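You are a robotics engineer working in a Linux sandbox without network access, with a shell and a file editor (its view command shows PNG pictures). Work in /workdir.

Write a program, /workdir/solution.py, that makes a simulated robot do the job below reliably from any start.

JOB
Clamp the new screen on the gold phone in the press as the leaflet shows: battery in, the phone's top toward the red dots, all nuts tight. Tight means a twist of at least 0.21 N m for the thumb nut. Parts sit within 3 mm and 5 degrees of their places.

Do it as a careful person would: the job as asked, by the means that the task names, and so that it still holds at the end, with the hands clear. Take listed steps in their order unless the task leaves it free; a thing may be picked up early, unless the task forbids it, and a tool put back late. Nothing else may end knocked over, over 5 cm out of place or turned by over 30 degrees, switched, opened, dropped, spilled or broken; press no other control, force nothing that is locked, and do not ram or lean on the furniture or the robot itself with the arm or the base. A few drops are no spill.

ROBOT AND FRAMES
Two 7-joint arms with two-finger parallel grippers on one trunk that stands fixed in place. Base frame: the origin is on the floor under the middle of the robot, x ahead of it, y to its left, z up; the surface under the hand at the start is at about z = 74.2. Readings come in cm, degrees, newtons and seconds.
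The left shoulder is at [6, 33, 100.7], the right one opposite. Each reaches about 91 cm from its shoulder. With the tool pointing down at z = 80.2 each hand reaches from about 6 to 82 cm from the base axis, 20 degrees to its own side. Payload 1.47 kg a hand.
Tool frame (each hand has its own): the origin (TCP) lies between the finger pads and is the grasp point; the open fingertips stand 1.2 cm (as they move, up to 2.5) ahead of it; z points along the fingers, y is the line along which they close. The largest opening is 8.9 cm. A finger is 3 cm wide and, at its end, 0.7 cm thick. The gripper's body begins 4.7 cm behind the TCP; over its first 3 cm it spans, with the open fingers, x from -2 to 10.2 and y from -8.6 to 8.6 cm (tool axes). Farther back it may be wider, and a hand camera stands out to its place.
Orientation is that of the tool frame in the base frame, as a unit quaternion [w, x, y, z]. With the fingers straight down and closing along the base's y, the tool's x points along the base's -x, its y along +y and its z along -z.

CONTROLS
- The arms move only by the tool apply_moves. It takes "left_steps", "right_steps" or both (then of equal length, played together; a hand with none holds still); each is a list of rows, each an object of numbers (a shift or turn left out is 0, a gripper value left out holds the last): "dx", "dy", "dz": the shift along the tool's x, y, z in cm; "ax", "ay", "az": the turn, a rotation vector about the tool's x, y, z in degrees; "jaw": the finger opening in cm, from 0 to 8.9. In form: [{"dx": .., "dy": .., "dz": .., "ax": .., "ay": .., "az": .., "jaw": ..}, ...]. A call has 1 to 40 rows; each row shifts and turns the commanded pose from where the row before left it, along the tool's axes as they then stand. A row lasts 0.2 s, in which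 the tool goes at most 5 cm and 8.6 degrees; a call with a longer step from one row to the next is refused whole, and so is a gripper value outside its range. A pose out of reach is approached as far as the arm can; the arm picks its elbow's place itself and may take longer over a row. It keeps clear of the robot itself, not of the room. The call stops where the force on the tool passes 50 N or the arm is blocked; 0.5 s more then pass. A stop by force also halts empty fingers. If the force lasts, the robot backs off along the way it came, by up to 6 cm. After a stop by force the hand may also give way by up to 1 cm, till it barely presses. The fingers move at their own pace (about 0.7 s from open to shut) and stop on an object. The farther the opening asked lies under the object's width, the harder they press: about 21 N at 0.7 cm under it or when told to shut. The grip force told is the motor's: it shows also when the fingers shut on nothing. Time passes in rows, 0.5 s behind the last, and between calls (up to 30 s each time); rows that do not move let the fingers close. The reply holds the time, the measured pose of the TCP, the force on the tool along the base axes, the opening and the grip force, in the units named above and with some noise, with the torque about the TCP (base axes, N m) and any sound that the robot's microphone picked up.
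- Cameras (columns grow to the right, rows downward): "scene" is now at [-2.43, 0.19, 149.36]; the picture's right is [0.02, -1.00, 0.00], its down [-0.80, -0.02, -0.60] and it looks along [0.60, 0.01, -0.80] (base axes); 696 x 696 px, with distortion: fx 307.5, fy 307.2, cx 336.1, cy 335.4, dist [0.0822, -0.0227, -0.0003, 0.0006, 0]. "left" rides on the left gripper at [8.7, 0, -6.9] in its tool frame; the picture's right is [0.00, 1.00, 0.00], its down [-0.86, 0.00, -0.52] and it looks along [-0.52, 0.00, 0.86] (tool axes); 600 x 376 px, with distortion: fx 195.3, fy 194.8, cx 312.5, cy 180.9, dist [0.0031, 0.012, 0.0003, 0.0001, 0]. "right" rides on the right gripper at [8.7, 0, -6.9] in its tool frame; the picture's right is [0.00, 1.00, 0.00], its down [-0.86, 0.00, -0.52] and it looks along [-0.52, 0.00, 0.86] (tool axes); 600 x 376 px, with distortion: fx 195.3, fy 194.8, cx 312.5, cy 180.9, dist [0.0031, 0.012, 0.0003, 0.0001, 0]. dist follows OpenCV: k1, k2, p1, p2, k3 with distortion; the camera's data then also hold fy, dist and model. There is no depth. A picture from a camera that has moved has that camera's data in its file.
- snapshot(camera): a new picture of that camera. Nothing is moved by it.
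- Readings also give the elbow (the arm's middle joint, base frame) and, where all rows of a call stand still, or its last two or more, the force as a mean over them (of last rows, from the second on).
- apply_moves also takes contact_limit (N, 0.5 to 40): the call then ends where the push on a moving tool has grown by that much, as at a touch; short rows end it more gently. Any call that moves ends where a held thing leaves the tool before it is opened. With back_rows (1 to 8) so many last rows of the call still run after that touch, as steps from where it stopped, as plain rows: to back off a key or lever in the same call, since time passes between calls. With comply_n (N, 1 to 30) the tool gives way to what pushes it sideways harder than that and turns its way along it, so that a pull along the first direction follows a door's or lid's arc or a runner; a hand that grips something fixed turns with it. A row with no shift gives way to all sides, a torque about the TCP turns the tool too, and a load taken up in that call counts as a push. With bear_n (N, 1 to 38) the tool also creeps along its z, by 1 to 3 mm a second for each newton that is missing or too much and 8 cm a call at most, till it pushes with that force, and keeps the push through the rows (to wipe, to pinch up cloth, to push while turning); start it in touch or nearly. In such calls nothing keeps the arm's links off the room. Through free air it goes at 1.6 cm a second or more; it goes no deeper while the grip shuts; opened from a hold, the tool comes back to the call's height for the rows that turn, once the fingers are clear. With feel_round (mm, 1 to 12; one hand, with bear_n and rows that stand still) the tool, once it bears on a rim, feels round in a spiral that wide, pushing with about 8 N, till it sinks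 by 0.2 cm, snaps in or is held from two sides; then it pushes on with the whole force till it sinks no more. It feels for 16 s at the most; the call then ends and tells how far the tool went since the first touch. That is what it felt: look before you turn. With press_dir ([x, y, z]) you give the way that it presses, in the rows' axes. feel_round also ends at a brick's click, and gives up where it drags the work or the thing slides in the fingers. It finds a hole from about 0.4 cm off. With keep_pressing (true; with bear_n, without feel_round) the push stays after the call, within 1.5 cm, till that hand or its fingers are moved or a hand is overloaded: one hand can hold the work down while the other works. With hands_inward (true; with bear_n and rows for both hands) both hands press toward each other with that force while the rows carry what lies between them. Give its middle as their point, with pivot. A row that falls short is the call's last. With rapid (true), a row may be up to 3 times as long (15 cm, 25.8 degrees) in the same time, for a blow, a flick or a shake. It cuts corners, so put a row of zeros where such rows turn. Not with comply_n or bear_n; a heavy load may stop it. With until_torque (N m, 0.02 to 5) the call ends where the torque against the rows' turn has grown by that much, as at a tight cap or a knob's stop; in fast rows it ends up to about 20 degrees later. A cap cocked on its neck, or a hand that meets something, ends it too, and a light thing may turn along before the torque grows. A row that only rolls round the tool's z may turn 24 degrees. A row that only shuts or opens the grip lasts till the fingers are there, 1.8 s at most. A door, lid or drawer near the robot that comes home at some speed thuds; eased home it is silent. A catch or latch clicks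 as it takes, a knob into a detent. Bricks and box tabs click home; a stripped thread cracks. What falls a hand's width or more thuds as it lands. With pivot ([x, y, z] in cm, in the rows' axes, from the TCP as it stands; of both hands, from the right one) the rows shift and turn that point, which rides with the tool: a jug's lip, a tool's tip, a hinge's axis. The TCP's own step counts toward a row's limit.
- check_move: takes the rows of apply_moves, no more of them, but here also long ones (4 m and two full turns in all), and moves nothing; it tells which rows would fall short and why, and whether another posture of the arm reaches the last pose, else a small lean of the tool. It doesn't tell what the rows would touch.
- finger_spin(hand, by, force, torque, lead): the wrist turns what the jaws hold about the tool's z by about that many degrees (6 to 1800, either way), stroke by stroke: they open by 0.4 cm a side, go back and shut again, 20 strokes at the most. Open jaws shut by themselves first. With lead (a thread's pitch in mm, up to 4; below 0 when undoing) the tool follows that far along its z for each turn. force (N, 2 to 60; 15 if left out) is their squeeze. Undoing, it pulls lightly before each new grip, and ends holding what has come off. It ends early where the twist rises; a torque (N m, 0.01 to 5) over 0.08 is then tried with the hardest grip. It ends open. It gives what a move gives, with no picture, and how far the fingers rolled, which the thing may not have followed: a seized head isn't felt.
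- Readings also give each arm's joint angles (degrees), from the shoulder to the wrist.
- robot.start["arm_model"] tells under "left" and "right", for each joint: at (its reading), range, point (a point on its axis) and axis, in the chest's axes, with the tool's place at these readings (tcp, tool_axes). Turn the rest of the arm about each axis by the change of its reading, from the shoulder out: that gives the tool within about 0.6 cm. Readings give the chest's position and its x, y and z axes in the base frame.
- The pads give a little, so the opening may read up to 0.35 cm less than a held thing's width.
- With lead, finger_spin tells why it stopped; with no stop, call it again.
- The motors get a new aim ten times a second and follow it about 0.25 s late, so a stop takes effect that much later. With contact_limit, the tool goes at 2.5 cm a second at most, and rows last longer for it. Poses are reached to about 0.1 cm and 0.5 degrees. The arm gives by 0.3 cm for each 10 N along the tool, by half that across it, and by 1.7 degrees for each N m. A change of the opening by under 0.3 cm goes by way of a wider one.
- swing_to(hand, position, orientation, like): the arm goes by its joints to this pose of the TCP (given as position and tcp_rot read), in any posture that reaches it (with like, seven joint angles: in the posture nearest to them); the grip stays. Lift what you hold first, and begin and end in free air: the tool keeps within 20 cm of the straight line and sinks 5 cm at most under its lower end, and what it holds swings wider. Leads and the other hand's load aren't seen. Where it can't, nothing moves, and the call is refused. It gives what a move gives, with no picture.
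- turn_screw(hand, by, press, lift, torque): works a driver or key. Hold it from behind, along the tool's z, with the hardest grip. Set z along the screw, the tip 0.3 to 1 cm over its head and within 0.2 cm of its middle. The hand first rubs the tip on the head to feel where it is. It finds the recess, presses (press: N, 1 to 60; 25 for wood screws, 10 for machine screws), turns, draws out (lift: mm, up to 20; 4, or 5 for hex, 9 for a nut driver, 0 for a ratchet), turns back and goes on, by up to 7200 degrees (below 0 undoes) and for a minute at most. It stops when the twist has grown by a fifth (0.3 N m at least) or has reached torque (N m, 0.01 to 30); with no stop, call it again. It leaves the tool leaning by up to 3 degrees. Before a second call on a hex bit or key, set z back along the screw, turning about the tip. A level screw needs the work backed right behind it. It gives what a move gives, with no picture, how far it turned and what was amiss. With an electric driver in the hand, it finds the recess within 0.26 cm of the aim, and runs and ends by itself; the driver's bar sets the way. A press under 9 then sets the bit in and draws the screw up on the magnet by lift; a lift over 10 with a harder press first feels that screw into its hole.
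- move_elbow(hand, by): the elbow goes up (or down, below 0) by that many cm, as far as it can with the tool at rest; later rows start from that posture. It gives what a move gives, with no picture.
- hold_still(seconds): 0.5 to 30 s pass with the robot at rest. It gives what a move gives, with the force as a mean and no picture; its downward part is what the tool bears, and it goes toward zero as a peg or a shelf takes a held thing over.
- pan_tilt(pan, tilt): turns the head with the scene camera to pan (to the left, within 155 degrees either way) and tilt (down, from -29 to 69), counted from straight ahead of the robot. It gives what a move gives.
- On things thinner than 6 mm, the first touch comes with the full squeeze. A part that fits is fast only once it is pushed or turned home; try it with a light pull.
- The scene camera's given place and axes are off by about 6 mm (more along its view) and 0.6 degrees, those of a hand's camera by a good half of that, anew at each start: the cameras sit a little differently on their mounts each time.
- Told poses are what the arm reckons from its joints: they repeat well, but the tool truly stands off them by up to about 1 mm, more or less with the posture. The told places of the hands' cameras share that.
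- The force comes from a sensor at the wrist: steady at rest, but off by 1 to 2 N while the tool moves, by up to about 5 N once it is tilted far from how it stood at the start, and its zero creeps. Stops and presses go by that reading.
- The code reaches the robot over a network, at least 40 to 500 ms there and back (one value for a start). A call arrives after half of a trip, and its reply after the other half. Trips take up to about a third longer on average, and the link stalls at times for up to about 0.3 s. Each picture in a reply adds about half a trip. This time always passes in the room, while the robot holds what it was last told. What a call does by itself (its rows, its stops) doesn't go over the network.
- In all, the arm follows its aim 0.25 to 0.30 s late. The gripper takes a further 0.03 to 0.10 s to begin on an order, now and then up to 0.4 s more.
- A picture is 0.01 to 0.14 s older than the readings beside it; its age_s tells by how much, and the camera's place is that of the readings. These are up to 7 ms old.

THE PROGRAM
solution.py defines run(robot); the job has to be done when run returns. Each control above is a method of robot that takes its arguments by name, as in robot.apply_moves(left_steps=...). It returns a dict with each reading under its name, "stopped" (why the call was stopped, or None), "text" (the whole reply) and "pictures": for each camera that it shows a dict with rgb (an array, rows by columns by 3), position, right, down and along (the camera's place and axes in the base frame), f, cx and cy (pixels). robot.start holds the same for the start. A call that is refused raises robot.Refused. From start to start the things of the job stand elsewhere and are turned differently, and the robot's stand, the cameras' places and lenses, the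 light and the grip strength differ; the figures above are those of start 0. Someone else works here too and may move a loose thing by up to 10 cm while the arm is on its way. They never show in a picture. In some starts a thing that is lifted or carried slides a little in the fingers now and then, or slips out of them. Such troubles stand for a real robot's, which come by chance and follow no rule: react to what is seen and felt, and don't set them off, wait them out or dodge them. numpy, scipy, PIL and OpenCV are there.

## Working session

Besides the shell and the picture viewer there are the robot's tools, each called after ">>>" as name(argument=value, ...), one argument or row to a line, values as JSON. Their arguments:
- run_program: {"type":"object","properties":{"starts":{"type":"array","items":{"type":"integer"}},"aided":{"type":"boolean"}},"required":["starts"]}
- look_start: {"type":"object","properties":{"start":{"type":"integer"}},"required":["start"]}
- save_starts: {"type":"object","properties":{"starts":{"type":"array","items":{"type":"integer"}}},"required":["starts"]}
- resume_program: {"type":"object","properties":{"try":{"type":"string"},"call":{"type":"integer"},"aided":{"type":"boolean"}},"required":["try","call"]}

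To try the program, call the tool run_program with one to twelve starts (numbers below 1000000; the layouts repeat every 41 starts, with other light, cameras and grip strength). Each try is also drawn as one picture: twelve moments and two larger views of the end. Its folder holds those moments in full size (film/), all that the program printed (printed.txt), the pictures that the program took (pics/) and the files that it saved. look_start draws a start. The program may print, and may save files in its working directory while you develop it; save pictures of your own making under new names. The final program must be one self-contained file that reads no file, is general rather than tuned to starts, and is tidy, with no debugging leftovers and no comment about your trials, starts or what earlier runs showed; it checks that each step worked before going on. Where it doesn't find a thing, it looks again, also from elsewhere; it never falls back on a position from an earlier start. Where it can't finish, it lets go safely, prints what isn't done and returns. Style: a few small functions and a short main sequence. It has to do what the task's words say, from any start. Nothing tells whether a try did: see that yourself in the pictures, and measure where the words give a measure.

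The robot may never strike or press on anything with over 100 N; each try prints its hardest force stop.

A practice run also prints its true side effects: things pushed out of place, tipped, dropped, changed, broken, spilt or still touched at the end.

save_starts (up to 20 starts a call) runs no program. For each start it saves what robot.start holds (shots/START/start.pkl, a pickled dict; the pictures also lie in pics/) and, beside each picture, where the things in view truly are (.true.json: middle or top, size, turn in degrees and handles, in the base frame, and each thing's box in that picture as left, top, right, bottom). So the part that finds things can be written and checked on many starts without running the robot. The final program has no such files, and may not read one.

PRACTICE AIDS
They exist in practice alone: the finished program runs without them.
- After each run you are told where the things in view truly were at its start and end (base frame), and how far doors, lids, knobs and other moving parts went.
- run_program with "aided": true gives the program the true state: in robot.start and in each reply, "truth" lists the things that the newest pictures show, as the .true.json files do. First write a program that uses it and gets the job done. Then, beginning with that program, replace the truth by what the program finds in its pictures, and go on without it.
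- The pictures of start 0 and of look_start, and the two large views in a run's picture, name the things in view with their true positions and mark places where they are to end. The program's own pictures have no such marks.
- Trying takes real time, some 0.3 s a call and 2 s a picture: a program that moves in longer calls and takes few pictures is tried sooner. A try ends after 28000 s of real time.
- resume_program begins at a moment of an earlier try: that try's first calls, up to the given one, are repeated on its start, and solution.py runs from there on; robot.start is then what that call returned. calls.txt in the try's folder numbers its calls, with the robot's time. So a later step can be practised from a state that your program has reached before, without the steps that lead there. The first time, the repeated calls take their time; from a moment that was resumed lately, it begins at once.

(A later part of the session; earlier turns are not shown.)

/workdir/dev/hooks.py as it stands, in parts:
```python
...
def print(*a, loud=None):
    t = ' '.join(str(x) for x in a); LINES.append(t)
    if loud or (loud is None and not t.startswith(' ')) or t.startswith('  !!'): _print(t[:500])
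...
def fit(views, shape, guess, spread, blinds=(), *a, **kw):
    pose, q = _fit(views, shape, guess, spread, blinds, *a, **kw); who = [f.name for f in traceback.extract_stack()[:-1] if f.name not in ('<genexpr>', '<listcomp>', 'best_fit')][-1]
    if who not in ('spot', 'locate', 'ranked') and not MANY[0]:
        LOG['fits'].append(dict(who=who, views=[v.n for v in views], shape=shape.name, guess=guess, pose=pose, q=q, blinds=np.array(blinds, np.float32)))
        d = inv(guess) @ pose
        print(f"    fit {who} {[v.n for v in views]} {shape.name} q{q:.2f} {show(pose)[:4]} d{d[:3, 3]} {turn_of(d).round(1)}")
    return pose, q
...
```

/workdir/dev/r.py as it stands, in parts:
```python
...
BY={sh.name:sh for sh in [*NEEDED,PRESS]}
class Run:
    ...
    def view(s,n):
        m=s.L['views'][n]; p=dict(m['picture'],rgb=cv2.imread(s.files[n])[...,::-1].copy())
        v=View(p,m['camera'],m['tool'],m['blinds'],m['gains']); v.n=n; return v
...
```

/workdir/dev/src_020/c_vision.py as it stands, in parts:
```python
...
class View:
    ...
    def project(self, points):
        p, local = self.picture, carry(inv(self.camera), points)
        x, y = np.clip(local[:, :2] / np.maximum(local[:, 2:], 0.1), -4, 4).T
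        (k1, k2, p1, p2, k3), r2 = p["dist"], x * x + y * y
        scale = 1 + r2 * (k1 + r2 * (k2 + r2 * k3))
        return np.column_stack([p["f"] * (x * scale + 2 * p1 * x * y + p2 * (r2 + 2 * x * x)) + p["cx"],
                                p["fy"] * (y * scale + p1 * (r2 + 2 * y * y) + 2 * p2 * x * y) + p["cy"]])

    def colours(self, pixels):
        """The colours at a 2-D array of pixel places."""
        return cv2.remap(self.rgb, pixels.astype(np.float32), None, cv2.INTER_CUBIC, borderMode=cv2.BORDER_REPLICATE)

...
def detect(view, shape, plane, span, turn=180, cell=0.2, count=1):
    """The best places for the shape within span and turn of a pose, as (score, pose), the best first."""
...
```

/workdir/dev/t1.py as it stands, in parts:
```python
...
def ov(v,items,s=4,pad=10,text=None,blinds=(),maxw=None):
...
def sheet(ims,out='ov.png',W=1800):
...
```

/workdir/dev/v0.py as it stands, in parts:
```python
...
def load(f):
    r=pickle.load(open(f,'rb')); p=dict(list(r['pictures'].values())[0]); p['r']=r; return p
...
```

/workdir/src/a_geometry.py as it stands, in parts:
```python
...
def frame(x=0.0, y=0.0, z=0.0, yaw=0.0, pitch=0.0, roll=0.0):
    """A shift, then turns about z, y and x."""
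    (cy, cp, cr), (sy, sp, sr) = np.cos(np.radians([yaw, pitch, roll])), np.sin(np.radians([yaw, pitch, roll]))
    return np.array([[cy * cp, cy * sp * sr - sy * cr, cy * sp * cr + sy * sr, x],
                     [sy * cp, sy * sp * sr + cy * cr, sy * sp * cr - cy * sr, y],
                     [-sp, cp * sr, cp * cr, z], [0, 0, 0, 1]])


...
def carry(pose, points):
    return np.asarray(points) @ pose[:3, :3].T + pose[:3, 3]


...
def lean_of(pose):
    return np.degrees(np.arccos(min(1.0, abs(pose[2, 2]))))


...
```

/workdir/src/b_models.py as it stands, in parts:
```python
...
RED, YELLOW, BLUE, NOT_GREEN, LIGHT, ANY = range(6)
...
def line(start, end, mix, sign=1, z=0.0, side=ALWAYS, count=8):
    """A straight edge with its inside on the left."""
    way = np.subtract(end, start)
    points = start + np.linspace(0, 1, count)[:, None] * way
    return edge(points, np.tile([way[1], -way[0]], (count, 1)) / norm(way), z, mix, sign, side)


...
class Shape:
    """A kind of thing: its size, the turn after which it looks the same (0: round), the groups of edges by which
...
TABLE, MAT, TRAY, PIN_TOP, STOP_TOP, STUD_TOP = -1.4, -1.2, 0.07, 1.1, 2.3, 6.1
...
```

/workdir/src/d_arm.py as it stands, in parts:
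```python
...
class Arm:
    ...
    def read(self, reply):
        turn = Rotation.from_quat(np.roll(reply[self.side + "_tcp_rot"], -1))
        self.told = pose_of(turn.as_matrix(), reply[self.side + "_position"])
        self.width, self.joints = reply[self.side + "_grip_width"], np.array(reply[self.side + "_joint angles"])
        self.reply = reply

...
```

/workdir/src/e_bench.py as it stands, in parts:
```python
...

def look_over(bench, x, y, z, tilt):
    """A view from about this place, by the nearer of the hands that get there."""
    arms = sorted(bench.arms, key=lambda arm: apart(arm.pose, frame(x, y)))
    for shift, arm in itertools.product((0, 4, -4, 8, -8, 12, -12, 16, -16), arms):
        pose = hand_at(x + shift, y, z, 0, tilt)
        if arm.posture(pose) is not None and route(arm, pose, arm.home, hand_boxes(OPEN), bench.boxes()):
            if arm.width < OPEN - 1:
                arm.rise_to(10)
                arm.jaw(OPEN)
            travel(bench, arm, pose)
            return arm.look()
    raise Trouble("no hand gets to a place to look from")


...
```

```bash
cd /workdir && cat dev/r.py && cat dev/ed.py && cat dev/hooks.py && cat dev/build.py && cat dev/t7.py && ls runs | tail -30
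```

```text
"""helpers on a run's log"""
exec(open('dev/t1.py').read())
BY={sh.name:sh for sh in [*NEEDED,PRESS]}
class Run:
    def __init__(s,n):
        n,*k=str(n).split('_'); s.d=glob.glob(f'runs/{int(n):03d}_start'+(k[0] if k else '*'))[0]; s.L=pickle.load(open(s.d+'/log.pkl','rb')); s.fits=s.L['fits']
        s.files=sorted((f for f in glob.glob(s.d+'/pics/*.png') if not os.path.basename(f).startswith('000_')),key=lambda f:int(os.path.basename(f).split('_')[0]))
        s.files=dict(zip(sorted(s.L['views']),s.files[-len(s.L['views']):]))
    def view(s,n):
        m=s.L['views'][n]; p=dict(m['picture'],rgb=cv2.imread(s.files[n])[...,::-1].copy())
        v=View(p,m['camera'],m['tool'],m['blinds'],m['gains']); v.n=n; return v
    def calls(s,a,b):
        for c in s.L['calls']:
            if a<=c[0]<=b: print(c[1])
if __name__=='__main__' and len(sys.argv)>2 and sys.argv[0].endswith('/r.py'):
    R=Run(sys.argv[1]); what=sys.argv[2]; a=sys.argv[3:]
    if what=='calls': R.calls(int(a[0]),int(a[1]))
    if what=='pics':
        ims=[]
        for n in a:
            im=R.view(int(n)).picture['rgb'][...,::-1].copy(); cv2.putText(im,n,(4,368),0,.5,(255,0,255)); ims.append(im)
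        if len(ims)<=2: ims=[cv2.resize(i,None,fx=1.5*(3-len(ims)),fy=1.5*(3-len(ims)),interpolation=cv2.INTER_CUBIC) for i in ims]
        sheet(ims)
    if what=='fits':
        lo,hi=int(a[0]),int(a[1]); who=a[2].split(',') if len(a)>2 else None; size=int(a[3]) if len(a)>3 else 360
        sheet([ov(R.view(f['views'][-1]),[(BY[f['shape']],f['pose'])],maxw=size,text=f"{f['views'][-1]} {f['who']} {f['q']:.2f}",blinds=list(f['blinds']))
               for f in R.fits if lo<=f['views'][-1]<=hi and (not who or f['who'] in who)])
def sub(f,a,b,n=1):
    f={'a':'src/a_geometry.py','b':'src/b_models.py','c':'src/c_vision.py','d':'src/d_arm.py','e':'src/e_bench.py','f':'src/f_plan.py','g':'src/g_steps.py','h':'dev/hooks.py'}.get(f,f)
    s=open(f).read(); assert a in s,(f,a); open(f,'w').write(s.replace(a,b) if n==0 else s.replace(a,b,n))


# ======================================================== DEVELOPMENT HOOKS (never in the final build)
import pickle, base64, time, sys, traceback
np.set_printoptions(precision=2, suppress=True, linewidth=170)
_print = print
LINES = []
def print(*a, loud=None):
    t = ' '.join(str(x) for x in a); LINES.append(t)
    if loud or (loud is None and not t.startswith(' ')) or t.startswith('  !!'): _print(t[:500])
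LOG = dict(views={}, fits=[], states=[], calls=[]); CALLS = [0]; BENCH = [None]
def show(T): return np.r_[T[:3, 3], yaw_of(T), lean_of(T)]
def pack(bench):
    return dict(arms=[(a.origin, a.mount_error, a.gains) for a in bench.arms],
                loose=[(t.shape.name, t.pose, t.merit, t.berth) for t in bench.loose],
                placed=[(t.shape.name, t.pose, t.merit) for t in bench.placed])
def unpack(bench, s):
    by = {sh.name: sh for sh in NEEDED}
    for a, (o, m, g) in zip(bench.arms, s['arms']): a.origin, a.mount_error, a.gains = o, m, g
    bench.loose = [Thing(by[x[0]], x[1], x[2]) for x in s['loose']]
    for t, x in zip(bench.loose, s['loose']):
        if len(x) > 3: t.berth = x[3]
    bench.placed = [Thing(by[n], p, m) for n, p, m in s['placed']]
_call = Arm.call
def call(self, control, **kw):
    r = _call(self, control, **kw); CALLS[0] += 1
    f = [fr.name for fr in traceback.extract_stack()[:-1] if fr.name not in ('call', 'play', 'glide', 'run', 'wrapped', '_run')][-3:]
    rep = self.reply; s = self.side
    line = (f"#{CALLS[0]} t{rep['t']:.0f} {s[0]} {control if control != 'apply_moves' else ''}{'/'.join(f)} {show(self.pose)} w{self.width} g{rep[s + '_grasp_force']}"
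            f" F{rep[s + '_force']} T{rep[s + '_wrist_torque']}" + (f" STOP {r}" if r else ''))
    line = line.split('; the commanded')[0].replace('the force on the tool changed by as much as was asked', 'touch').replace('stopped in ', '').replace('<module>/', '').replace('install/', '').replace('bring/', '')
    LOG['calls'].append((CALLS[0], line, rep['text'], self.pose, self.joints, rep[s + '_elbow'], s))
    print('   ', line)
    if control not in ('apply_moves', 'swing_to') or 'bear_n' in kw: print('      ', {k: v for k, v in rep.items() if not k.startswith(('left', 'right', 'chest', 'head', 'text', 'pictures', 'truth', 'stopped'))})
    return r
Arm.call = call
_look = Arm.look
def look(self):
    v = _look(self); CALLS[0] += 1; v.n = CALLS[0]
    LOG['views'][v.n] = dict(side=self.side, picture={k: x for k, x in v.picture.items() if k != 'rgb'}, camera=v.camera, tool=v.tool,
                             blinds=v.blinds, gains=self.gains, width=self.width, who=sys._getframe(1).f_code.co_name)
    return v
Arm.look = look
_fit = fit
def fit(views, shape, guess, spread, blinds=(), *a, **kw):
    pose, q = _fit(views, shape, guess, spread, blinds, *a, **kw); who = [f.name for f in traceback.extract_stack()[:-1] if f.name not in ('<genexpr>', '<listcomp>', 'best_fit')][-1]
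    if who not in ('spot', 'locate', 'ranked') and not MANY[0]:
        LOG['fits'].append(dict(who=who, views=[v.n for v in views], shape=shape.name, guess=guess, pose=pose, q=q, blinds=np.array(blinds, np.float32)))
        d = inv(guess) @ pose
        print(f"    fit {who} {[v.n for v in views]} {shape.name} q{q:.2f} {show(pose)[:4]} d{d[:3, 3]} {turn_of(d).round(1)}")
    return pose, q
MANY = [0]
_best_fit = best_fit
def best_fit(views, shape, guesses, spread, blinds=(), *a, **kw):
    guesses = list(guesses); MANY[0] = 1; who = [f.name for f in traceback.extract_stack()[:-1] if f.name not in ('<genexpr>', '<listcomp>')][-1]
    try: pose, q = _best_fit(views, shape, guesses, spread, blinds, *a, **kw)
    finally: MANY[0] = 0
    LOG['fits'].append(dict(who=who, views=[v.n for v in views], shape=shape.name, guess=guesses[0], pose=pose, q=q, blinds=np.array(blinds, np.float32)))
    d = inv(guesses[0]) @ pose
    print(f"    best {who} {[v.n for v in views]} {shape.name} q{q:.2f} {show(pose)} d{d[:3, 3]} {turn_of(d).round(1)}")
    return pose, q
def traced(name, after=None):
    f = globals()[name]
    def wrapped(*a, **kw):
        try: r = f(*a, **kw)
        except Trouble as e:
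            print(f'  !! {name}: {e}'); raise
        if after: after(r, *a)
        return r
    globals()[name] = wrapped
def stock(r, bench, *a):
    for t in sorted(bench.loose, key=lambda t: t.shape.name): print('    stock', t.shape.name, show(t.pose)[:4], round(t.merit, 2))
traced('survey', stock)
traced('calibrate', lambda r, b, a: print('  calibrated', a.side, show(a.origin), a.mount_error[:3, 3], turn_of(a.mount_error), a.gains))
traced('plan', lambda r, b, t, *a: print('  plan', t.shape.name, show(t.pose)[:4], r[0].side, 'yaw', r[1].yaw, 'tilt', r[1].tilt, 'open', r[1].opening, '->', show(r[2])[:4], r[3]))
traced('look_for', lambda r, b, t: print(' found', t.shape.name, show(t.pose), round(t.merit, 2), 'call', CALLS[0], loud=True))
traced('tighten', lambda r, *a: print('  tightened', r))
traced('take', lambda r, b, a, *x: print('  took', a.width, r[:3, 3]))
traced('insert', lambda r, b, a, t, *x: print('  inserted', show(a.pose)))
_install = install
def install(bench, shape, *a):
    if len(bench.placed) > SKIP[0]:
        SKIP[0] += 1; return
    SKIP[0] += 1
    if len(bench.placed) >= UNTIL: raise Trouble('until')
    LOG['states'].append((CALLS[0], pack(bench))); pickle.dump(LOG, open('log.pkl', 'wb'))
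    print(f" == step {len(bench.placed)} {shape.name} call {CALLS[0]} t {bench.left.reply['t']:.0f}/{bench.right.reply['t']:.0f} real {time.time() - T0[0]:.0f}")
    return _install(bench, shape, *a)
SKIP = [0]; T0 = [0]
_Bench = Bench
def Bench(robot):
    if RESUME: robot.start.update({k: v for k, v in RESUME['start'].items() if k not in robot.start})
    LOG['start'] = {k: robot.start[k] for k in ('arm_model', 'chest axes', 'chest position')}
    b = BENCH[0] = _Bench(robot)
    if RESUME: unpack(b, RESUME['state']); CALLS[0] = RESUME['call']
    return b
_run = run
def run(robot):
    global find_press, calibrate, survey
    T0[0] = time.time(); SKIP[0] = 0; CALLS[0] = 0
    for k in ('fits', 'states', 'calls'): LOG[k] = []
    LOG['views'] = {}; LINES.clear()
    if RESUME:
        find_press = calibrate = lambda *a: None
        real = survey
        def survey(bench):
            global survey
            survey = real
    try:
        if not (EXTRA and UNTIL == 0): _run(robot)
        else: Bench(robot)
        if EXTRA: exec(EXTRA, dict(globals(), robot=robot, bench=BENCH[0]))
    except Exception as e:
        tb = traceback.extract_tb(e.__traceback__)
        print('CRASH', repr(e), [(f.name, f.lineno) for f in tb][-6:])
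    finally:
        LOG['states'].append((CALLS[0], pack(BENCH[0]))); pickle.dump(LOG, open('log.pkl', 'wb'))
        print('end call', CALLS[0], 'real', round(time.time() - T0[0])); open('log.txt', 'w').write('\n'.join(LINES) + '\n')
"""build.py [final] [resume RUN STEP] [until N] [extra FILE]"""
import sys,glob,pickle,base64
a=sys.argv[1:]
s=''.join(open(f).read().rstrip('\n')+'\n\n\n' for f in sorted(glob.glob('src/*.py'))).rstrip('\n')+'\n'
if 'final' not in a:
    r='None'
    if 'resume' in a:
        n,*kk=a[a.index('resume')+1].split('_'); d=glob.glob(f"runs/{int(n):03d}_start"+(kk[0] if kk else '*'))[0]; L=pickle.load(open(d+'/log.pkl','rb')); k=int(a[a.index('resume')+2])
        c,st=[x for x in L['states'] if len(x[1]['placed'])==k][0]
        r=f"pickle.loads(base64.b64decode({base64.b64encode(pickle.dumps(dict(call=c,state=st,start=L['start'])))!r}))"
        print('resume',d,'call',c)
    s+=open('dev/hooks.py').read()+f"RESUME = {r}\nUNTIL = {a[a.index('until')+1] if 'until' in a else 99}\n"
    s+=f"EXTRA = {open(a[a.index('extra')+1]).read()!r}\n" if 'extra' in a else "EXTRA = None\n"
open('solution.py','w').write(s); compile(s,'solution.py','exec'); print(len(s.splitlines()),'lines')
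"""offline plan of the whole job from a run's surveyed stock"""
exec(open('dev/t3.py').read().split("if __name__")[0])
def stock(run):
    d=glob.glob(f'runs/{run}')[0]; s=int(d.split('start')[1]); L=pickle.load(open(d+'/log.pkl','rb')); r=Fake(0); r.start.update(L['start']); b=Bench(r); st=L['states'][0][1]
    for a,(o,m,g) in zip(b.arms,st['arms']): a.origin=o
    by={sh.name:sh for sh in NEEDED}
    b.loose=[Thing(by[x[0]],level(x[1]),x[2]) for x in st['loose']]
    return b
def whole(b,name):
    out=[]; t0=time.time()
    for shape,seat,g in STEPS:
        c=[t for t in b.loose if t.shape is shape]
        if not c: continue
        th=min(c,key=lambda t:apart(t.pose,seat)); s=shape.name.split()[-1][:3]+':'
        try:
            for k in range(3):
                arm,grip,goal,direct=plan(b,th,seat); s+=f"{arm.side[0]}{grip.tilt}"+('' if grip.opening-grip.width>1.2 else 'n')+('' if grip.centred or grip.tilt else 'o')+('' if direct else '>')
                A=level(th.pose)@grip.start; s+='' if np.allclose(grip.start,grip.pose) else 's'
                s+='*'*int(gap(carry_boxes(A,hand_boxes(grip.opening)),b.boxes(th))<.12)
                rt(arm,arm.home,raised(A,HOVER),hand_boxes(grip.opening),b.boxes())
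                held=inv(grip.pose)
                rt(arm,raised(A,2),raised(goal@grip.pose,g-seat[2,3]+shape.height+.5 if direct else 1.5),hand_boxes(grip.width)+shape.boxes(held),b.boxes(th))
                th.pose=goal
                if direct: break
        except Trouble as e: s+=' !!'+str(e)+str(show(th.pose))
        b.loose.remove(th); th.pose=seat; b.placed.append(th); out.append(s)
    print(name,b.left.origin[:2,3],round(time.time()-t0),' '.join(out),flush=True)
def rt(arm,a,g,body,ob):
    if not any(all(route(arm,p,q,body,ob,sl) for p,q in zip(st,st[1:])) for sl in (.5,1.2) for st in ([a,g],[a,arm.home,g])): raise Trouble('no free way')
if __name__=='__main__':
    for r in sys.argv[1:]: whole(stock(r),r)
019_start19
020_start0
020_start1
020_start12
020_start15
020_start19
020_start2
020_start4
020_start5
020_start6
020_start7
020_start8
020_start9
021_start0
022_start0
023_start0
024_start9
025_start9
026_start10
026_start11
026_start13
026_start14
026_start16
026_start17
026_start18
026_start19
026_start2
026_start3
026_start5
026_start9
```

```bash
cd /workdir && ls shots | head -50 | tr '\n' ' '; cat dev/t1.py; python - <<'E'
import json,glob
names={}
for f in glob.glob('shots/*/pics/*.true.json'):
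    d=json.load(open(f))
    for t in (d if isinstance(d,list) else d.get('things',[])): names[t.get('name')]=names.get(t.get('name'),0)+1
print(names)
E
```

```text
0 1 10 11 12 13 14 15 16 17 18 19 2 3 4 5 6 7 8 9 import pickle,json,time,sys,glob,os
for f in sorted(glob.glob('src/*.py')): exec(compile(open(f).read(),f,'exec'))
np.set_printoptions(precision=2,suppress=True,linewidth=170)
C=pickle.load(open('dev/cal0.pkl','rb'))
def fixof(h):
    c=C[h][4:]; return pose_of(Rotation.from_rotvec(c[3:]).as_matrix(),c[:3])
def V(f):
    r=pickle.load(open(f+'.pkl','rb')); h,p=list(r['pictures'].items())[0]
    O=inv(frame(*C[h][:3],np.degrees(C[h][3])))
    cam=pose_of(np.column_stack([p[a] for a in ('right','down','along')]),p['position'])
    tool=O@pose_of(Rotation.from_quat(np.roll(r[h+'_tcp_rot'],-1)).as_matrix(),r[h+'_position'])
    return View(p,O@cam@fixof(h),tool,carry_boxes(tool,hand_boxes(round(r[h+'_grip_width'],1))[:-1]),white_balance(p['rgb']))
def ov(v,items,s=4,pad=10,text=None,blinds=(),maxw=None):
    uv=[];ok=[]
    for sh,T in items:
        e=sh.edges; P=carry(T,e[:,:3]); far=((P-v.camera[:3,3])*(e[:,3:5]@T[:3,:2].T)).sum(1)>0
        P=P[e[:,7]!=np.where(far,NEAR,FAR)]
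        uv.append(v.project(P)); ok.append(v.shows(P,blinds))
    uv=np.vstack(uv); ok=np.concatenate(ok); x0,y0=np.clip(uv.min(0)-pad,0,[590,366]).astype(int); x1,y1=np.clip(uv.max(0)+pad,[x0+5,y0+5],[600,376]).astype(int)
    if maxw: s=min(8,maxw/max(x1-x0,y1-y0))
    im=cv2.resize(v.picture['rgb'][y0:y1,x0:x1,::-1],None,fx=s,fy=s,interpolation=cv2.INTER_CUBIC).copy()
    for (u,w),k in zip(uv,ok): cv2.circle(im,(int((u-x0+.5)*s),int((w-y0+.5)*s)),1,(255,0,255) if k else (255,255,0),-1)
    if text: cv2.putText(im,text,(2,12),0,.45,(0,0,0),3); cv2.putText(im,text,(2,12),0,.45,(0,255,255),1)
    return im
def sheet(ims,out='ov.png',W=1800):
    rows=[[]]
    for im in ims:
        if sum(i.shape[1] for i in rows[-1])+im.shape[1]>W: rows.append([])
        rows[-1].append(im[:,:W])
    R=[]
    for r in rows:
        if not r: continue
        H=max(i.shape[0] for i in r); c=np.zeros((H,W,3),np.uint8); x=0
        for i in r: c[:i.shape[0],x:x+i.shape[1]]=i; x+=i.shape[1]
        R.append(c)
    cv2.imwrite(out,np.vstack(R))
def show(T): return np.r_[T[:3,3],yaw_of(T),lean_of(T)]
class Fake:
    def __init__(s,i=0): s.start=pickle.load(open(f'shots/{i}/start.pkl','rb'))
{'end stop': 120, 'silicone pad': 120, 'open phone': 60, 'flat battery pack': 60, 'new screen': 60, 'press plate': 60, 'clamp bar': 120, 'rubber buffer': 240, 'thumb nut': 120}
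```

```bash
cd /workdir && cat > dev/t8.py <<'E'
exec(open('dev/r.py').read().split("if __name__")[0])
ims=[]
for r in sys.argv[1:]:
    R=Run(r)
    ns=[n for n,m in R.L['views'].items() if m['who']=='look_over'][:8]
    stand=frame(20.4,0,TABLE,pitch=28.8)
    row=[]
    for n,(y0,y1) in ((ns[0],(-28,-12)),(ns[1],(-28,-12))):
        v=R.view(n); ys=np.arange(y1,y0,-0.06); zs=np.arange(8,-3,-0.06)
        g=np.stack([np.zeros((len(zs),len(ys))),np.tile(ys,(len(zs),1)),np.tile(zs[:,None],(1,len(ys)))],-1).reshape(-1,3)
        im=np.clip(v.colours(v.project(carry(stand,g)).reshape(len(zs),len(ys),2)),0,255).astype(np.uint8)[...,::-1].copy()
        for y in range(y0,y1,2): 
            u=int((y1-y)/0.06); cv2.line(im,(u,0),(u,8),(255,0,255)); cv2.putText(im,str(y),(u-12,20),0,.33,(255,0,255))
        cv2.line(im,(0,int(8/0.06)),(15,int(8/0.06)),(255,0,255))
        cv2.putText(im,r+' %.1f'%R.L['states'][0][1]['arms'][0][0][1,3],(2,178),0,.4,(0,0,255)); ims.append(im)
sheet(ims,W=1610)
E
python dev/t8.py 26_2 26_3 26_5 26_9 26_10 26_11 26_13 26_14 26_16 26_17 26_18 26_19 20_0 20_1 20_4
```

```text
(no output)
```

View /workdir/ov.png

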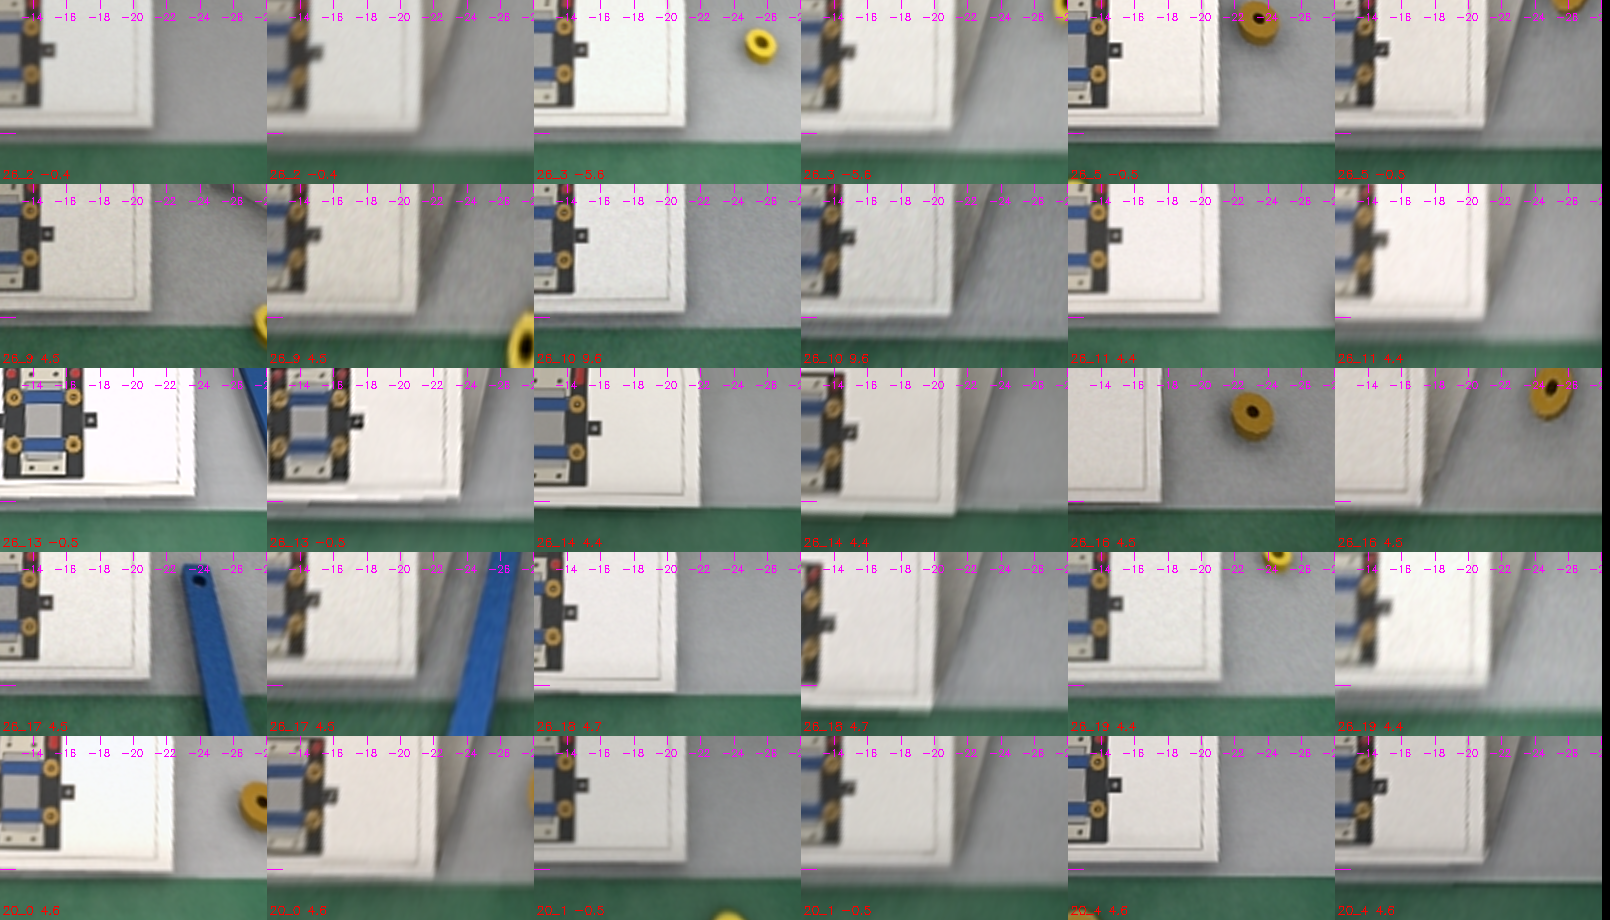

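```bash
cd /workdir && cat > dev/t9.py <<'E'
exec(open('dev/r.py').read().split("if __name__")[0])
ims=[]
for r in sys.argv[1:]:
    R=Run(r)
    ns=[n for n,m in R.L['views'].items() if m['who']=='look_over'][:8]
    for n in (ns[2],):
        v=R.view(n); c=0.13; xs=np.arange(24,-20,-c); ys=np.arange(-34,-72,-c)
        g=np.stack([np.tile(xs[:,None],(1,len(ys))),np.tile(ys,(len(xs),1)),np.full((len(xs),len(ys)),TABLE)],-1).reshape(-1,3)
        im=np.clip(v.colours(v.project(g).reshape(len(xs),len(ys),2)),0,255).astype(np.uint8)[...,::-1].copy()
        for y in range(-70,-34,4): 
            u=int((-34-y)/c); cv2.line(im,(u,0),(u,8),(255,0,255)); cv2.putText(im,str(y),(u-12,20),0,.33,(255,0,255))
        cv2.rectangle(im,(int(10/c),int(13.5/c)),(int(19.5/c),int(35/c)),(255,0,255))
        cv2.putText(im,r+' %.1f'%R.L['states'][0][1]['arms'][0][0][1,3],(2,330),0,.4,(0,0,255)); ims.append(im)
sheet(ims,W=1770)
E
python dev/t9.py 26_2 26_3 26_5 26_9 26_10 26_11 26_13 26_14 26_16 26_17 26_18 26_19 20_0 20_1 20_4 20_12 20_15 20_8
```

```text
(no output)
```

View /workdir/ov.png

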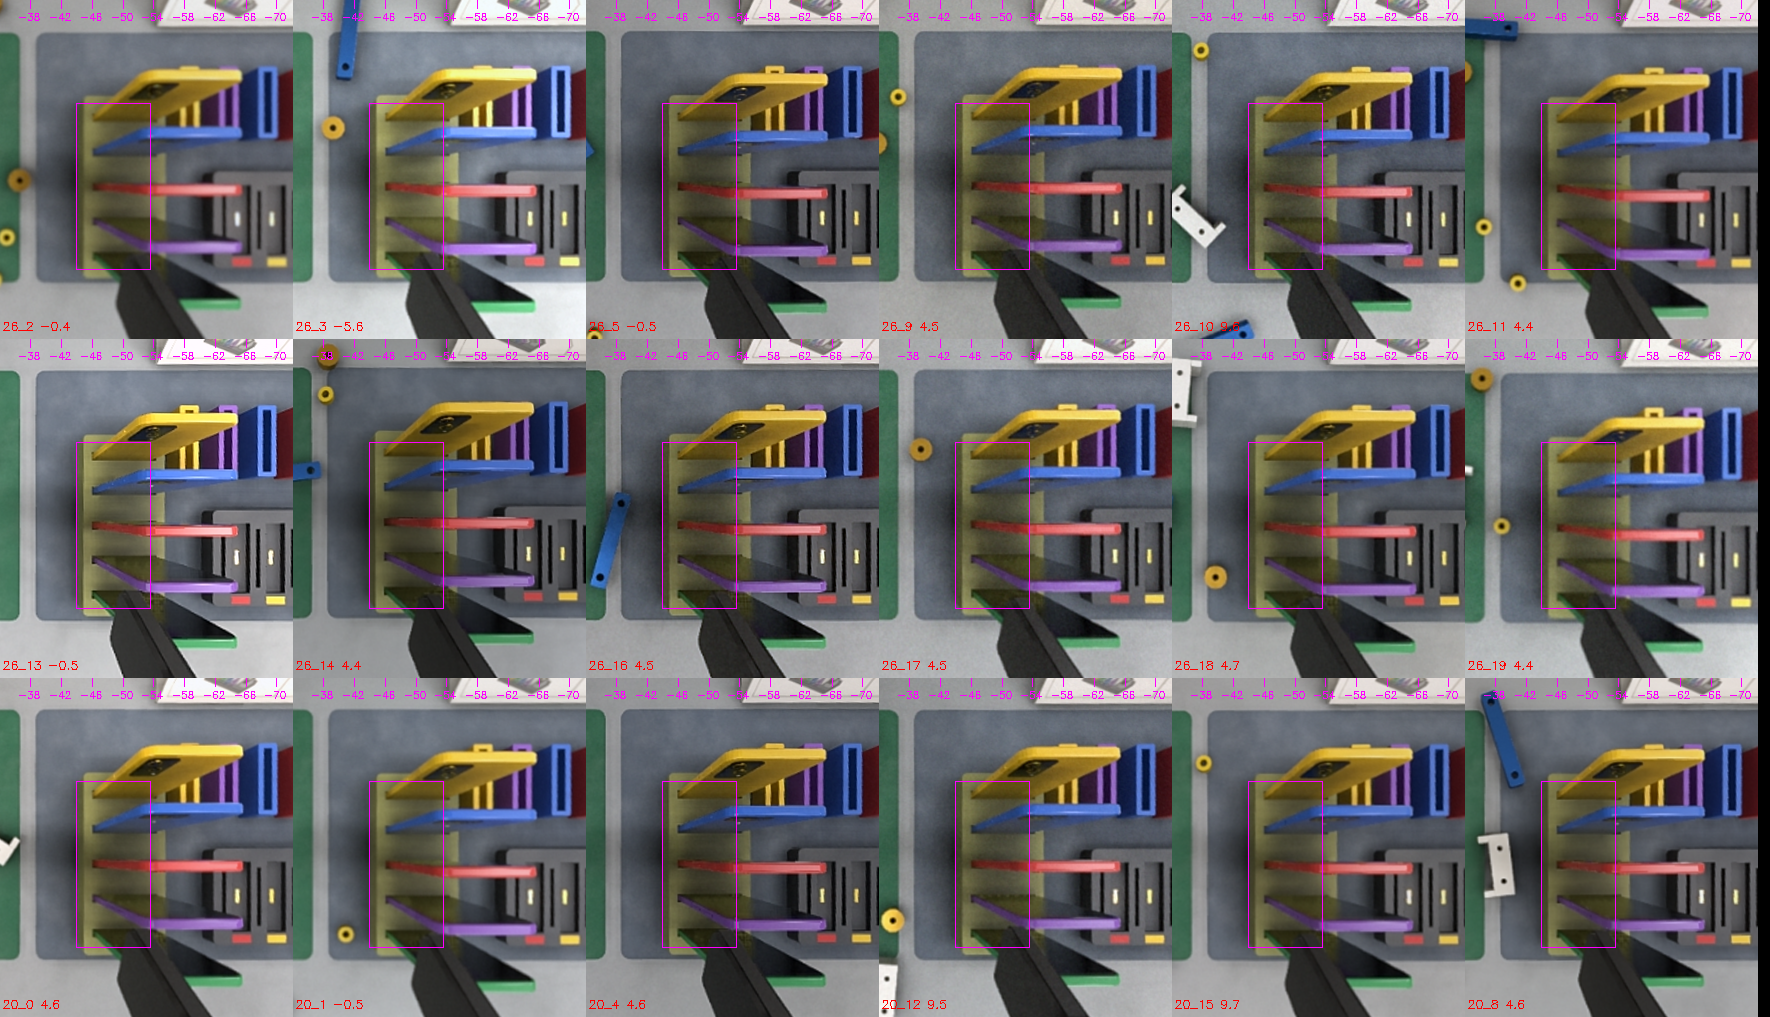

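```bash
cd /workdir && python - <<'E'
import cv2,numpy as np
ims=[]
for s in (9,16,13,18,14,0):
    im=cv2.imread(f'shots/{s}/pics/000_scene.png')[90:380,130:570]
    im=cv2.resize(im,None,fx=1.35,fy=1.35,interpolation=cv2.INTER_CUBIC); cv2.putText(im,str(s),(5,20),0,.7,(0,0,255),2); ims.append(im)
cv2.imwrite('ov.png',np.vstack([np.hstack(ims[:3]),np.hstack(ims[3:])]))
E
```

```text
(no output)
```

View /workdir/ov.png

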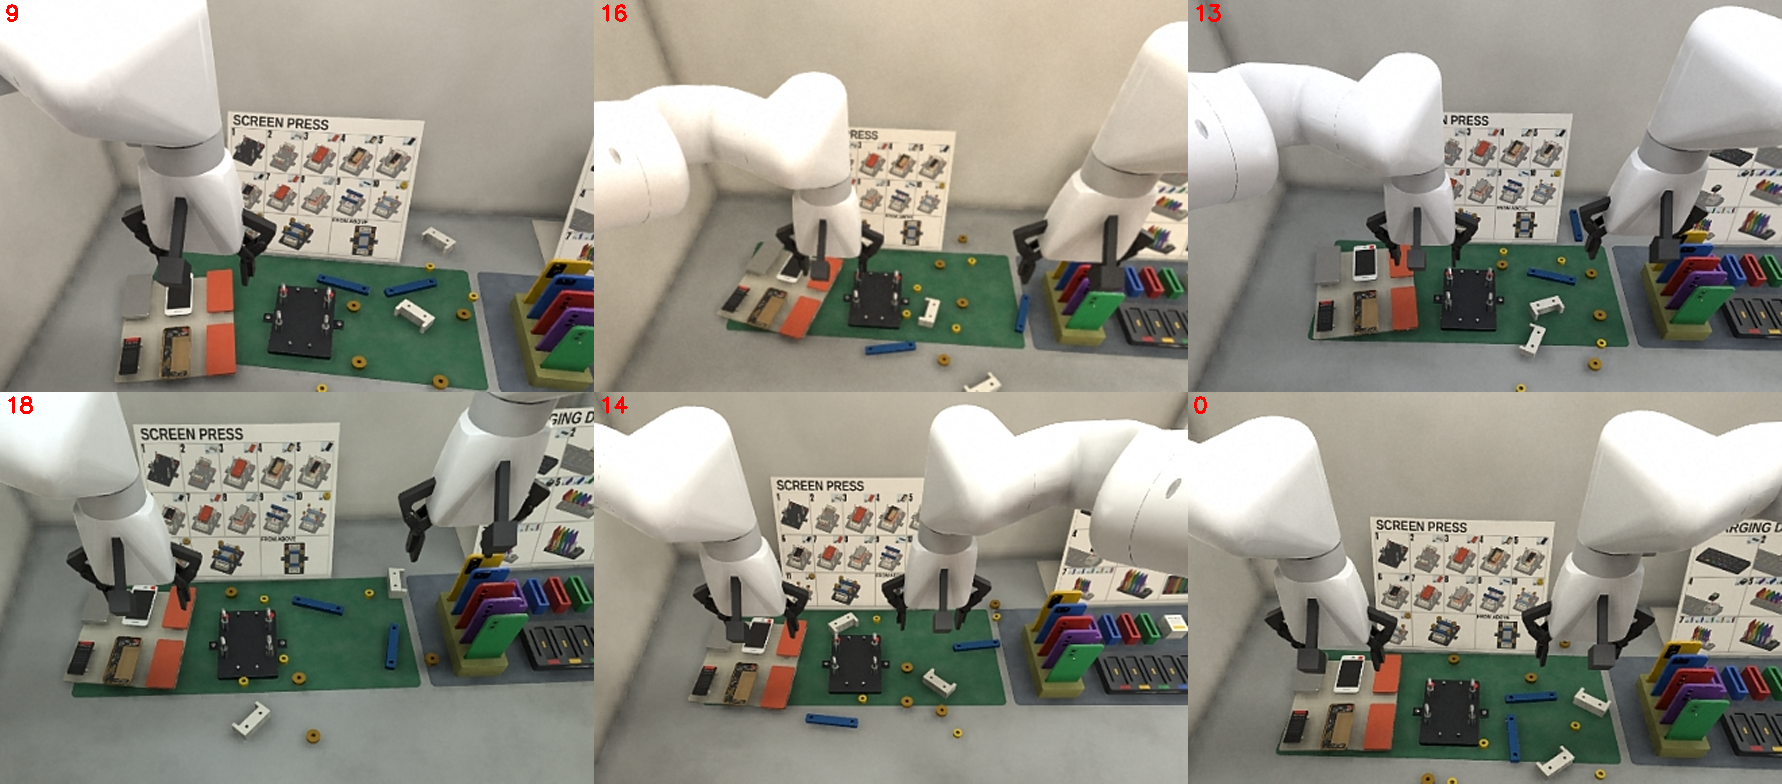

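```bash
cd /workdir && cp -r src dev/src_026 && cat > dev/t10.py <<'E'
exec(open('dev/r.py').read().split("if __name__")[0])
LEAFLET = Shape("leaflet", (12, 12, 0), 360, [line((0.5, 0), (6, 0), LIGHT), line((0, 6), (0, 0.5), LIGHT)],
                [line((7, 0), (18, 0), LIGHT), line((0, 30), (0, 7), LIGHT, count=16)])
for d in sorted(glob.glob('runs/026_*')+glob.glob('runs/020_*')):
    r=d.split('/')[1].replace('start','')
    R=Run(r)
    ns=[n for n,m in R.L['views'].items() if m['who']=='look_over'][:2]
    if len(ns)<2: continue
    views=[R.view(n) for n in ns]
    stand = frame(20.4, -21, TABLE, pitch=-61.2)
    f=detect(views[0], LEAFLET, stand, (4, 9), 6, count=1)
    for s,pose in f:
        pose, q = fit(views, LEAFLET, pose, (1, 1, 1, 2, 0.01, 2))
        print(r,round(s,2),round(q,2),pose[:3,3],round(float(np.degrees(np.arctan2(-pose[0,1],pose[1,1]))),1), carry(pose,(0,42,0)), round(lean_of(pose),1))
E
python dev/t10.py
```

```text
020_0 1.0 1.0 [ 20.1  -22.24  -1.07] -0.5 [20.46 19.76 -0.41] 61.2
020_1 1.0 1.0 [ 20.58 -21.06  -0.96] 0.4 [20.32 20.93 -0.24] 61.2
020_12 1.0 0.99 [ 19.69 -20.53  -1.16] -0.1 [19.74 21.47 -0.44] 61.2
020_15 1.0 1.0 [ 20.53 -21.04  -1.04] 0.5 [20.18 20.96 -0.28] 61.2
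020_19 1.0 0.99 [ 20.65 -20.97  -1.06] 0.1 [20.6  21.03 -0.91] 61.2
020_2 1.0 1.0 [ 20.65 -21.02  -1.17] 0.2 [20.51 20.98 -0.68] 61.2
020_4 1.0 1.0 [ 20.58 -20.93  -0.92] 0.3 [20.34 21.07 -0.3 ] 61.2
020_5 1.0 1.0 [ 20.57 -21.    -1.18] 0.3 [20.35 21.   -0.52] 61.2
020_6 1.0 0.99 [ 20.61 -20.98  -1.02] 0.4 [20.33 21.02 -0.34] 61.2
020_7 1.0 1.0 [ 20.65 -21.    -1.17] 0.2 [20.51 21.   -0.7 ] 61.2
020_8 1.0 0.99 [ 20.54 -21.04  -1.09] 0.4 [20.27 20.96 -0.39] 61.2
020_9 1.0 1.0 [ 20.62 -20.99  -1.08] 0.3 [20.4  21.01 -0.51] 61.2
026_10 1.0 0.99 [ 20.54 -21.02  -1.19] 0.4 [20.25 20.98 -0.47] 61.2
026_11 1.0 0.97 [ 20.49 -21.02  -1.12] 0.4 [20.18 20.97 -0.25] 61.2
026_13 1.0 1.0 [ 20.55 -23.63  -1.09] 0.8 [19.98 18.36 -0.61] 61.2
026_14 1.0 0.92 [ 19.97 -21.76  -1.12] -0.3 [20.18 20.23 -1.03] 61.2
026_16 1.0 0.99 [ 20.23 -17.5   -1.14] -0.1 [20.29 24.49 -0.67] 61.2
026_17 1.0 0.97 [ 20.64 -20.95  -1.22] 0.1 [20.58 21.05 -0.97] 61.2
026_18 1.0 0.95 [ 19.81 -20.34  -1.09] -0.4 [20.13 21.64 -0.06] 61.2
026_19 1.0 0.86 [ 20.54 -21.14  -1.26] 0.5 [20.2  20.85 -0.36] 61.2
026_2 1.0 1.0 [ 20.58 -21.1   -1.09] 0.7 [20.09 20.89 -0.06] 61.2
026_3 1.0 1.0 [ 20.6  -21.05  -1.09] 0.5 [20.27 20.94 -0.31] 61.2
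026_5 1.0 0.99 [ 20.63 -21.    -1.11] 0.3 [20.42 21.   -0.62] 61.2
026_9 1.0 1.0 [ 20.61 -20.99  -1.12] 0.2 [20.43 21.01 -0.49] 61.2
```

```bash
cd /workdir && for d in runs/02[0-6]*; do awk -v d=$(basename $d) '/== step/{s=$3" "$4" "$5} /STOP.*(left the|slipped|lost|no longer)/{print d, s, "|", $0}' $d/log.txt | cut -c1-230; done | sed -e 's/F\[.*STOP//' | head -60
```

```text
020_start15 16 thumb nut |     #540 t1369 r put_down/travel [ -8.87 -15.21   4.09  29.64  16.84] w1.91 g0.1  row 12 (right hand): the held thing left the tool
020_start5 12 rubber buffer |     #305 t589 r take/move [ 21.11 -30.97   3.72   0.08  24.24] w1.08 g0.0  row 4 (right hand): the held thing left the tool
020_start5 14 thumb nut |     #388 t748 l insert/travel [-13.74  -5.26   6.03  11.58   0.73] w1.97 g0.1  row 9 (left hand): the held thing left the tool
020_start5 17 thumb nut |     #531 t1430 r insert/travel [-12.15  -4.38   7.08  66.92   0.81] w1.87 g0.0  row 11 (right hand): the held thing left the tool
026_start10 0 end stop |     #83 t157 l take/move/follow [-15.82   3.59   4.1  -51.9    0.11] w1.61 g0.0  row 4 (left hand): the held thing left the tool
026_start10 16 thumb nut |     #521 t1210 r insert/travel/follow [  8.03 -16.45   9.51  33.56   0.26] w1.95 g0.0  row 7 (right hand): the held thing left the tool
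026_start16 3 phone call |     #155 t328 l insert/travel/follow [-0.14  0.33  9.54 -0.41  0.41] w5.0 g0.0  row 15 (left hand): the held thing left the tool
026_start16 14 thumb nut |     #451 t920 l insert/travel/follow [-18.04 -11.92   4.94  -2.36   0.11] w1.96 g0.0  row 9 (left hand): the held thing left the tool
026_start18 0 end stop |     #90 t182 l insert/travel/follow [-4.38 -0.42 10.83 33.36  0.34] w1.57 g0.0  row 15 (left hand): the held thing left the tool
026_start19 16 thumb nut |     #537 t1112 r insert/travel/follow [ -5.48 -24.76   5.11  -0.     0.46] w1.88 g0.1  row 2 (right hand): the held thing left the tool
026_start5 0 end stop |     #85 t170 l insert/travel/follow [ -2.96  -3.85  10.99 -40.7    7.98] w1.61 g0.1  row 14 (left hand): the held thing left the tool
026_start5 0 end stop |     #110 t218 r put_down/travel/follow [-13.95 -21.08   4.17  22.92   0.16] w1.51 g0.2  row 1 (right hand): the held thing left the tool
```

```bash
cd /workdir && for d in runs/026*; do grep -B9 -E "!! take" $d/log.txt | grep -E "plan |take/jaw|!! take|best|take/lower" | sed -e 's/ F\[.*STOP/ STOP/' -e 's/ F\[.*//' | cut -c1-170 | sed "s/^/$(basename $d | cut -c10-) /"; done | grep -v "^14 " | head -50
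```

```text
10     #75 t143 l take/jaw [-3.96 23.9  22.12 -0.   24.96] w4.0 g0.1
10     best find_again [78] end stop q1.00 [-15.83   3.56   1.02 -52.19   1.63] d[ 0.01 -0.01  0.03] [ 0.8 -1.4 -0.2]
10     #79 t150 l take/lower [-15.82   3.57   4.03 -51.89   0.23] w4.0 g0.0
10     best find_again [78, 80] end stop q0.99 [-15.81   3.56   1.04 -52.1    1.75] d[0.01 0.02 0.02] [ 0.8 -1.6  0.1]
10     #81 t153 l take/lower [-15.82   3.57   2.03 -51.89   0.23] w4.0 g0.1
10     #82 t155 l take/jaw [-15.8    3.58   2.07 -51.9    0.  ] w2.39 g25.6
10   !! take: stopped in row 4 (left hand): the held thing left the tool; the commanded pose is now the measured one
13   plan clamp bar [ 27.48 -29.93  -0.19   0.65] right yaw 0 tilt 16 open 3.6 -> [-3.8  0.   4.1 90. ] True
13     #292 t536 r take/jaw [ 3.61 -0.03 10.2  90.05  0.65] w3.61 g0.1
13     best find_again [295] clamp bar q1.00 [ 27.51 -29.95  -0.25   0.57   0.31] d[ 0.03 -0.02 -0.07] [-0.   0.3 -0.1]
13     #296 t545 r take/lower [ 26.15 -29.93   3.77   0.93  15.98] w3.61 g0.2 STOP row 8 (right hand): touch
13   !! take: something is in the way to the clamp bar
19     best find_again [357] rubber buffer q1.00 [ 28.43 -26.63  -0.42  -0.     0.32] d[-0.04 -0.16 -0.08] [ 0.2 -0.3  0. ]
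19     #359 t552 r take/lower [ 27.78 -27.31   2.96  45.12  40.1 ] w3.52 g0.1
19     best find_again [357, 360] rubber buffer q0.50 [ 28.43 -26.63  -0.48   0.     0.45] d[-0.   -0.01 -0.06] [ 0.4 -0.3  0. ]
19     #361 t554 r take/lower [ 27.78 -27.35   1.6   45.17  40.06] w3.52 g0.0
19     #362 t555 r take/jaw [ 27.78 -27.35   1.6   45.17  40.06] w1.12 g0.0
19     #363 t556 r take/jaw [ 27.78 -27.35   1.6   45.17  40.06] w3.52 g0.0
19   !! take: the fingers did not get the rubber buffer
2     best find_again [347] rubber buffer q0.86 [-12.1  -33.17  -0.45   0.28   1.14] d[-0.21 -0.11 -0.16] [ 0.1 -1.1  0.3]
2     #349 t542 r take/lower [-12.04 -33.15   2.55   0.09   0.36] w3.51 g0.1
2     best find_again [347, 350] rubber buffer q0.85 [-11.98 -33.17  -0.2    5.35   2.28] d[0.11 0.   0.25] [ 0.3 -2.3  5.1]
2     #353 t546 r take/lower [-12.   -33.16   1.53   5.37   0.26] w3.51 g0.1
2     #354 t548 r take/jaw [-12.02 -33.16   1.52   5.37   0.26] w1.12 g0.0
2     #355 t549 r take/jaw [-12.02 -33.15   1.52   5.48   0.26] w3.51 g0.1
2   !! take: the fingers did not get the rubber buffer
3   plan end stop [  0.69 -21.29   1.06  77.86] right yaw 0 tilt 0 open 4.0 -> [ -7.45   0.     2.3  -90.  ] True
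3     #105 t229 r take/jaw [-22.   -39.98  27.02   0.18   0.34] w4.05 g0.1
3     best find_again [109] end stop q0.00 [  0.69 -21.29   1.06  77.86   0.  ] d[0. 0. 0.] [-0. -0.  0.]
3   !! take: the end stop is not where it was seen
9     best find_again [299] clamp bar q0.97 [ 12.32 -23.22  -0.15 -66.59   0.75] d[ 0.05 -0.08 -0.1 ] [ 0.   0.7 -0. ]
9     #301 t462 r take/lower [ 12.39 -23.24   2.88 -66.6    0.16] w3.6 g0.0
9     best find_again [299, 302] clamp bar q0.50 [ 12.32 -23.22  -0.18 -66.61   0.94] d[-0.01 -0.   -0.03] [ 0.   0.9 -0. ]
9     #305 t466 r take/lower [ 12.36 -23.25   1.38 -66.6    0.26] w3.6 g0.0
9     #306 t467 r take/jaw [ 12.36 -23.25   1.37 -66.6    0.26] w1.19 g0.1
9     #307 t469 r take/jaw [ 12.36 -23.25   1.37 -66.6    0.26] w3.6 g0.0
9   !! take: the fingers did not get the clamp bar
```

```bash
cd /workdir && cat > dev/t11.py <<'E'
exec(open('dev/r.py').read().split("if __name__")[0])
ims=[]
for r,ns in (('26_19',(357,360)),('26_2',(347,350)),('26_9',(299,302))):
    R=Run(r)
    for n in ns:
        f=[f for f in R.fits if f['views'][-1]==n][0]
        ims.append(ov(R.view(n),[(BY[f['shape']],f['pose'])],s=2,pad=110,text=f'{r} {n}'))
sheet(ims)
E
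python dev/t11.py; grep -h " found" runs/026_start{19,2,9}/log.txt
```

```text
 found rubber buffer [ 23.22 -27.28  -0.35  -9.3    0.  ] 0.87 call 371
 found thumb nut [ -5.69 -24.65   0.19   0.02   0.  ] 1.0 call 543
 found rubber buffer [-16.82 -33.46  -0.38  -8.98   0.  ] 0.81 call 362
 found clamp bar [  6.09 -20.24  -0.07 -68.     4.54] 0.95 call 314
```

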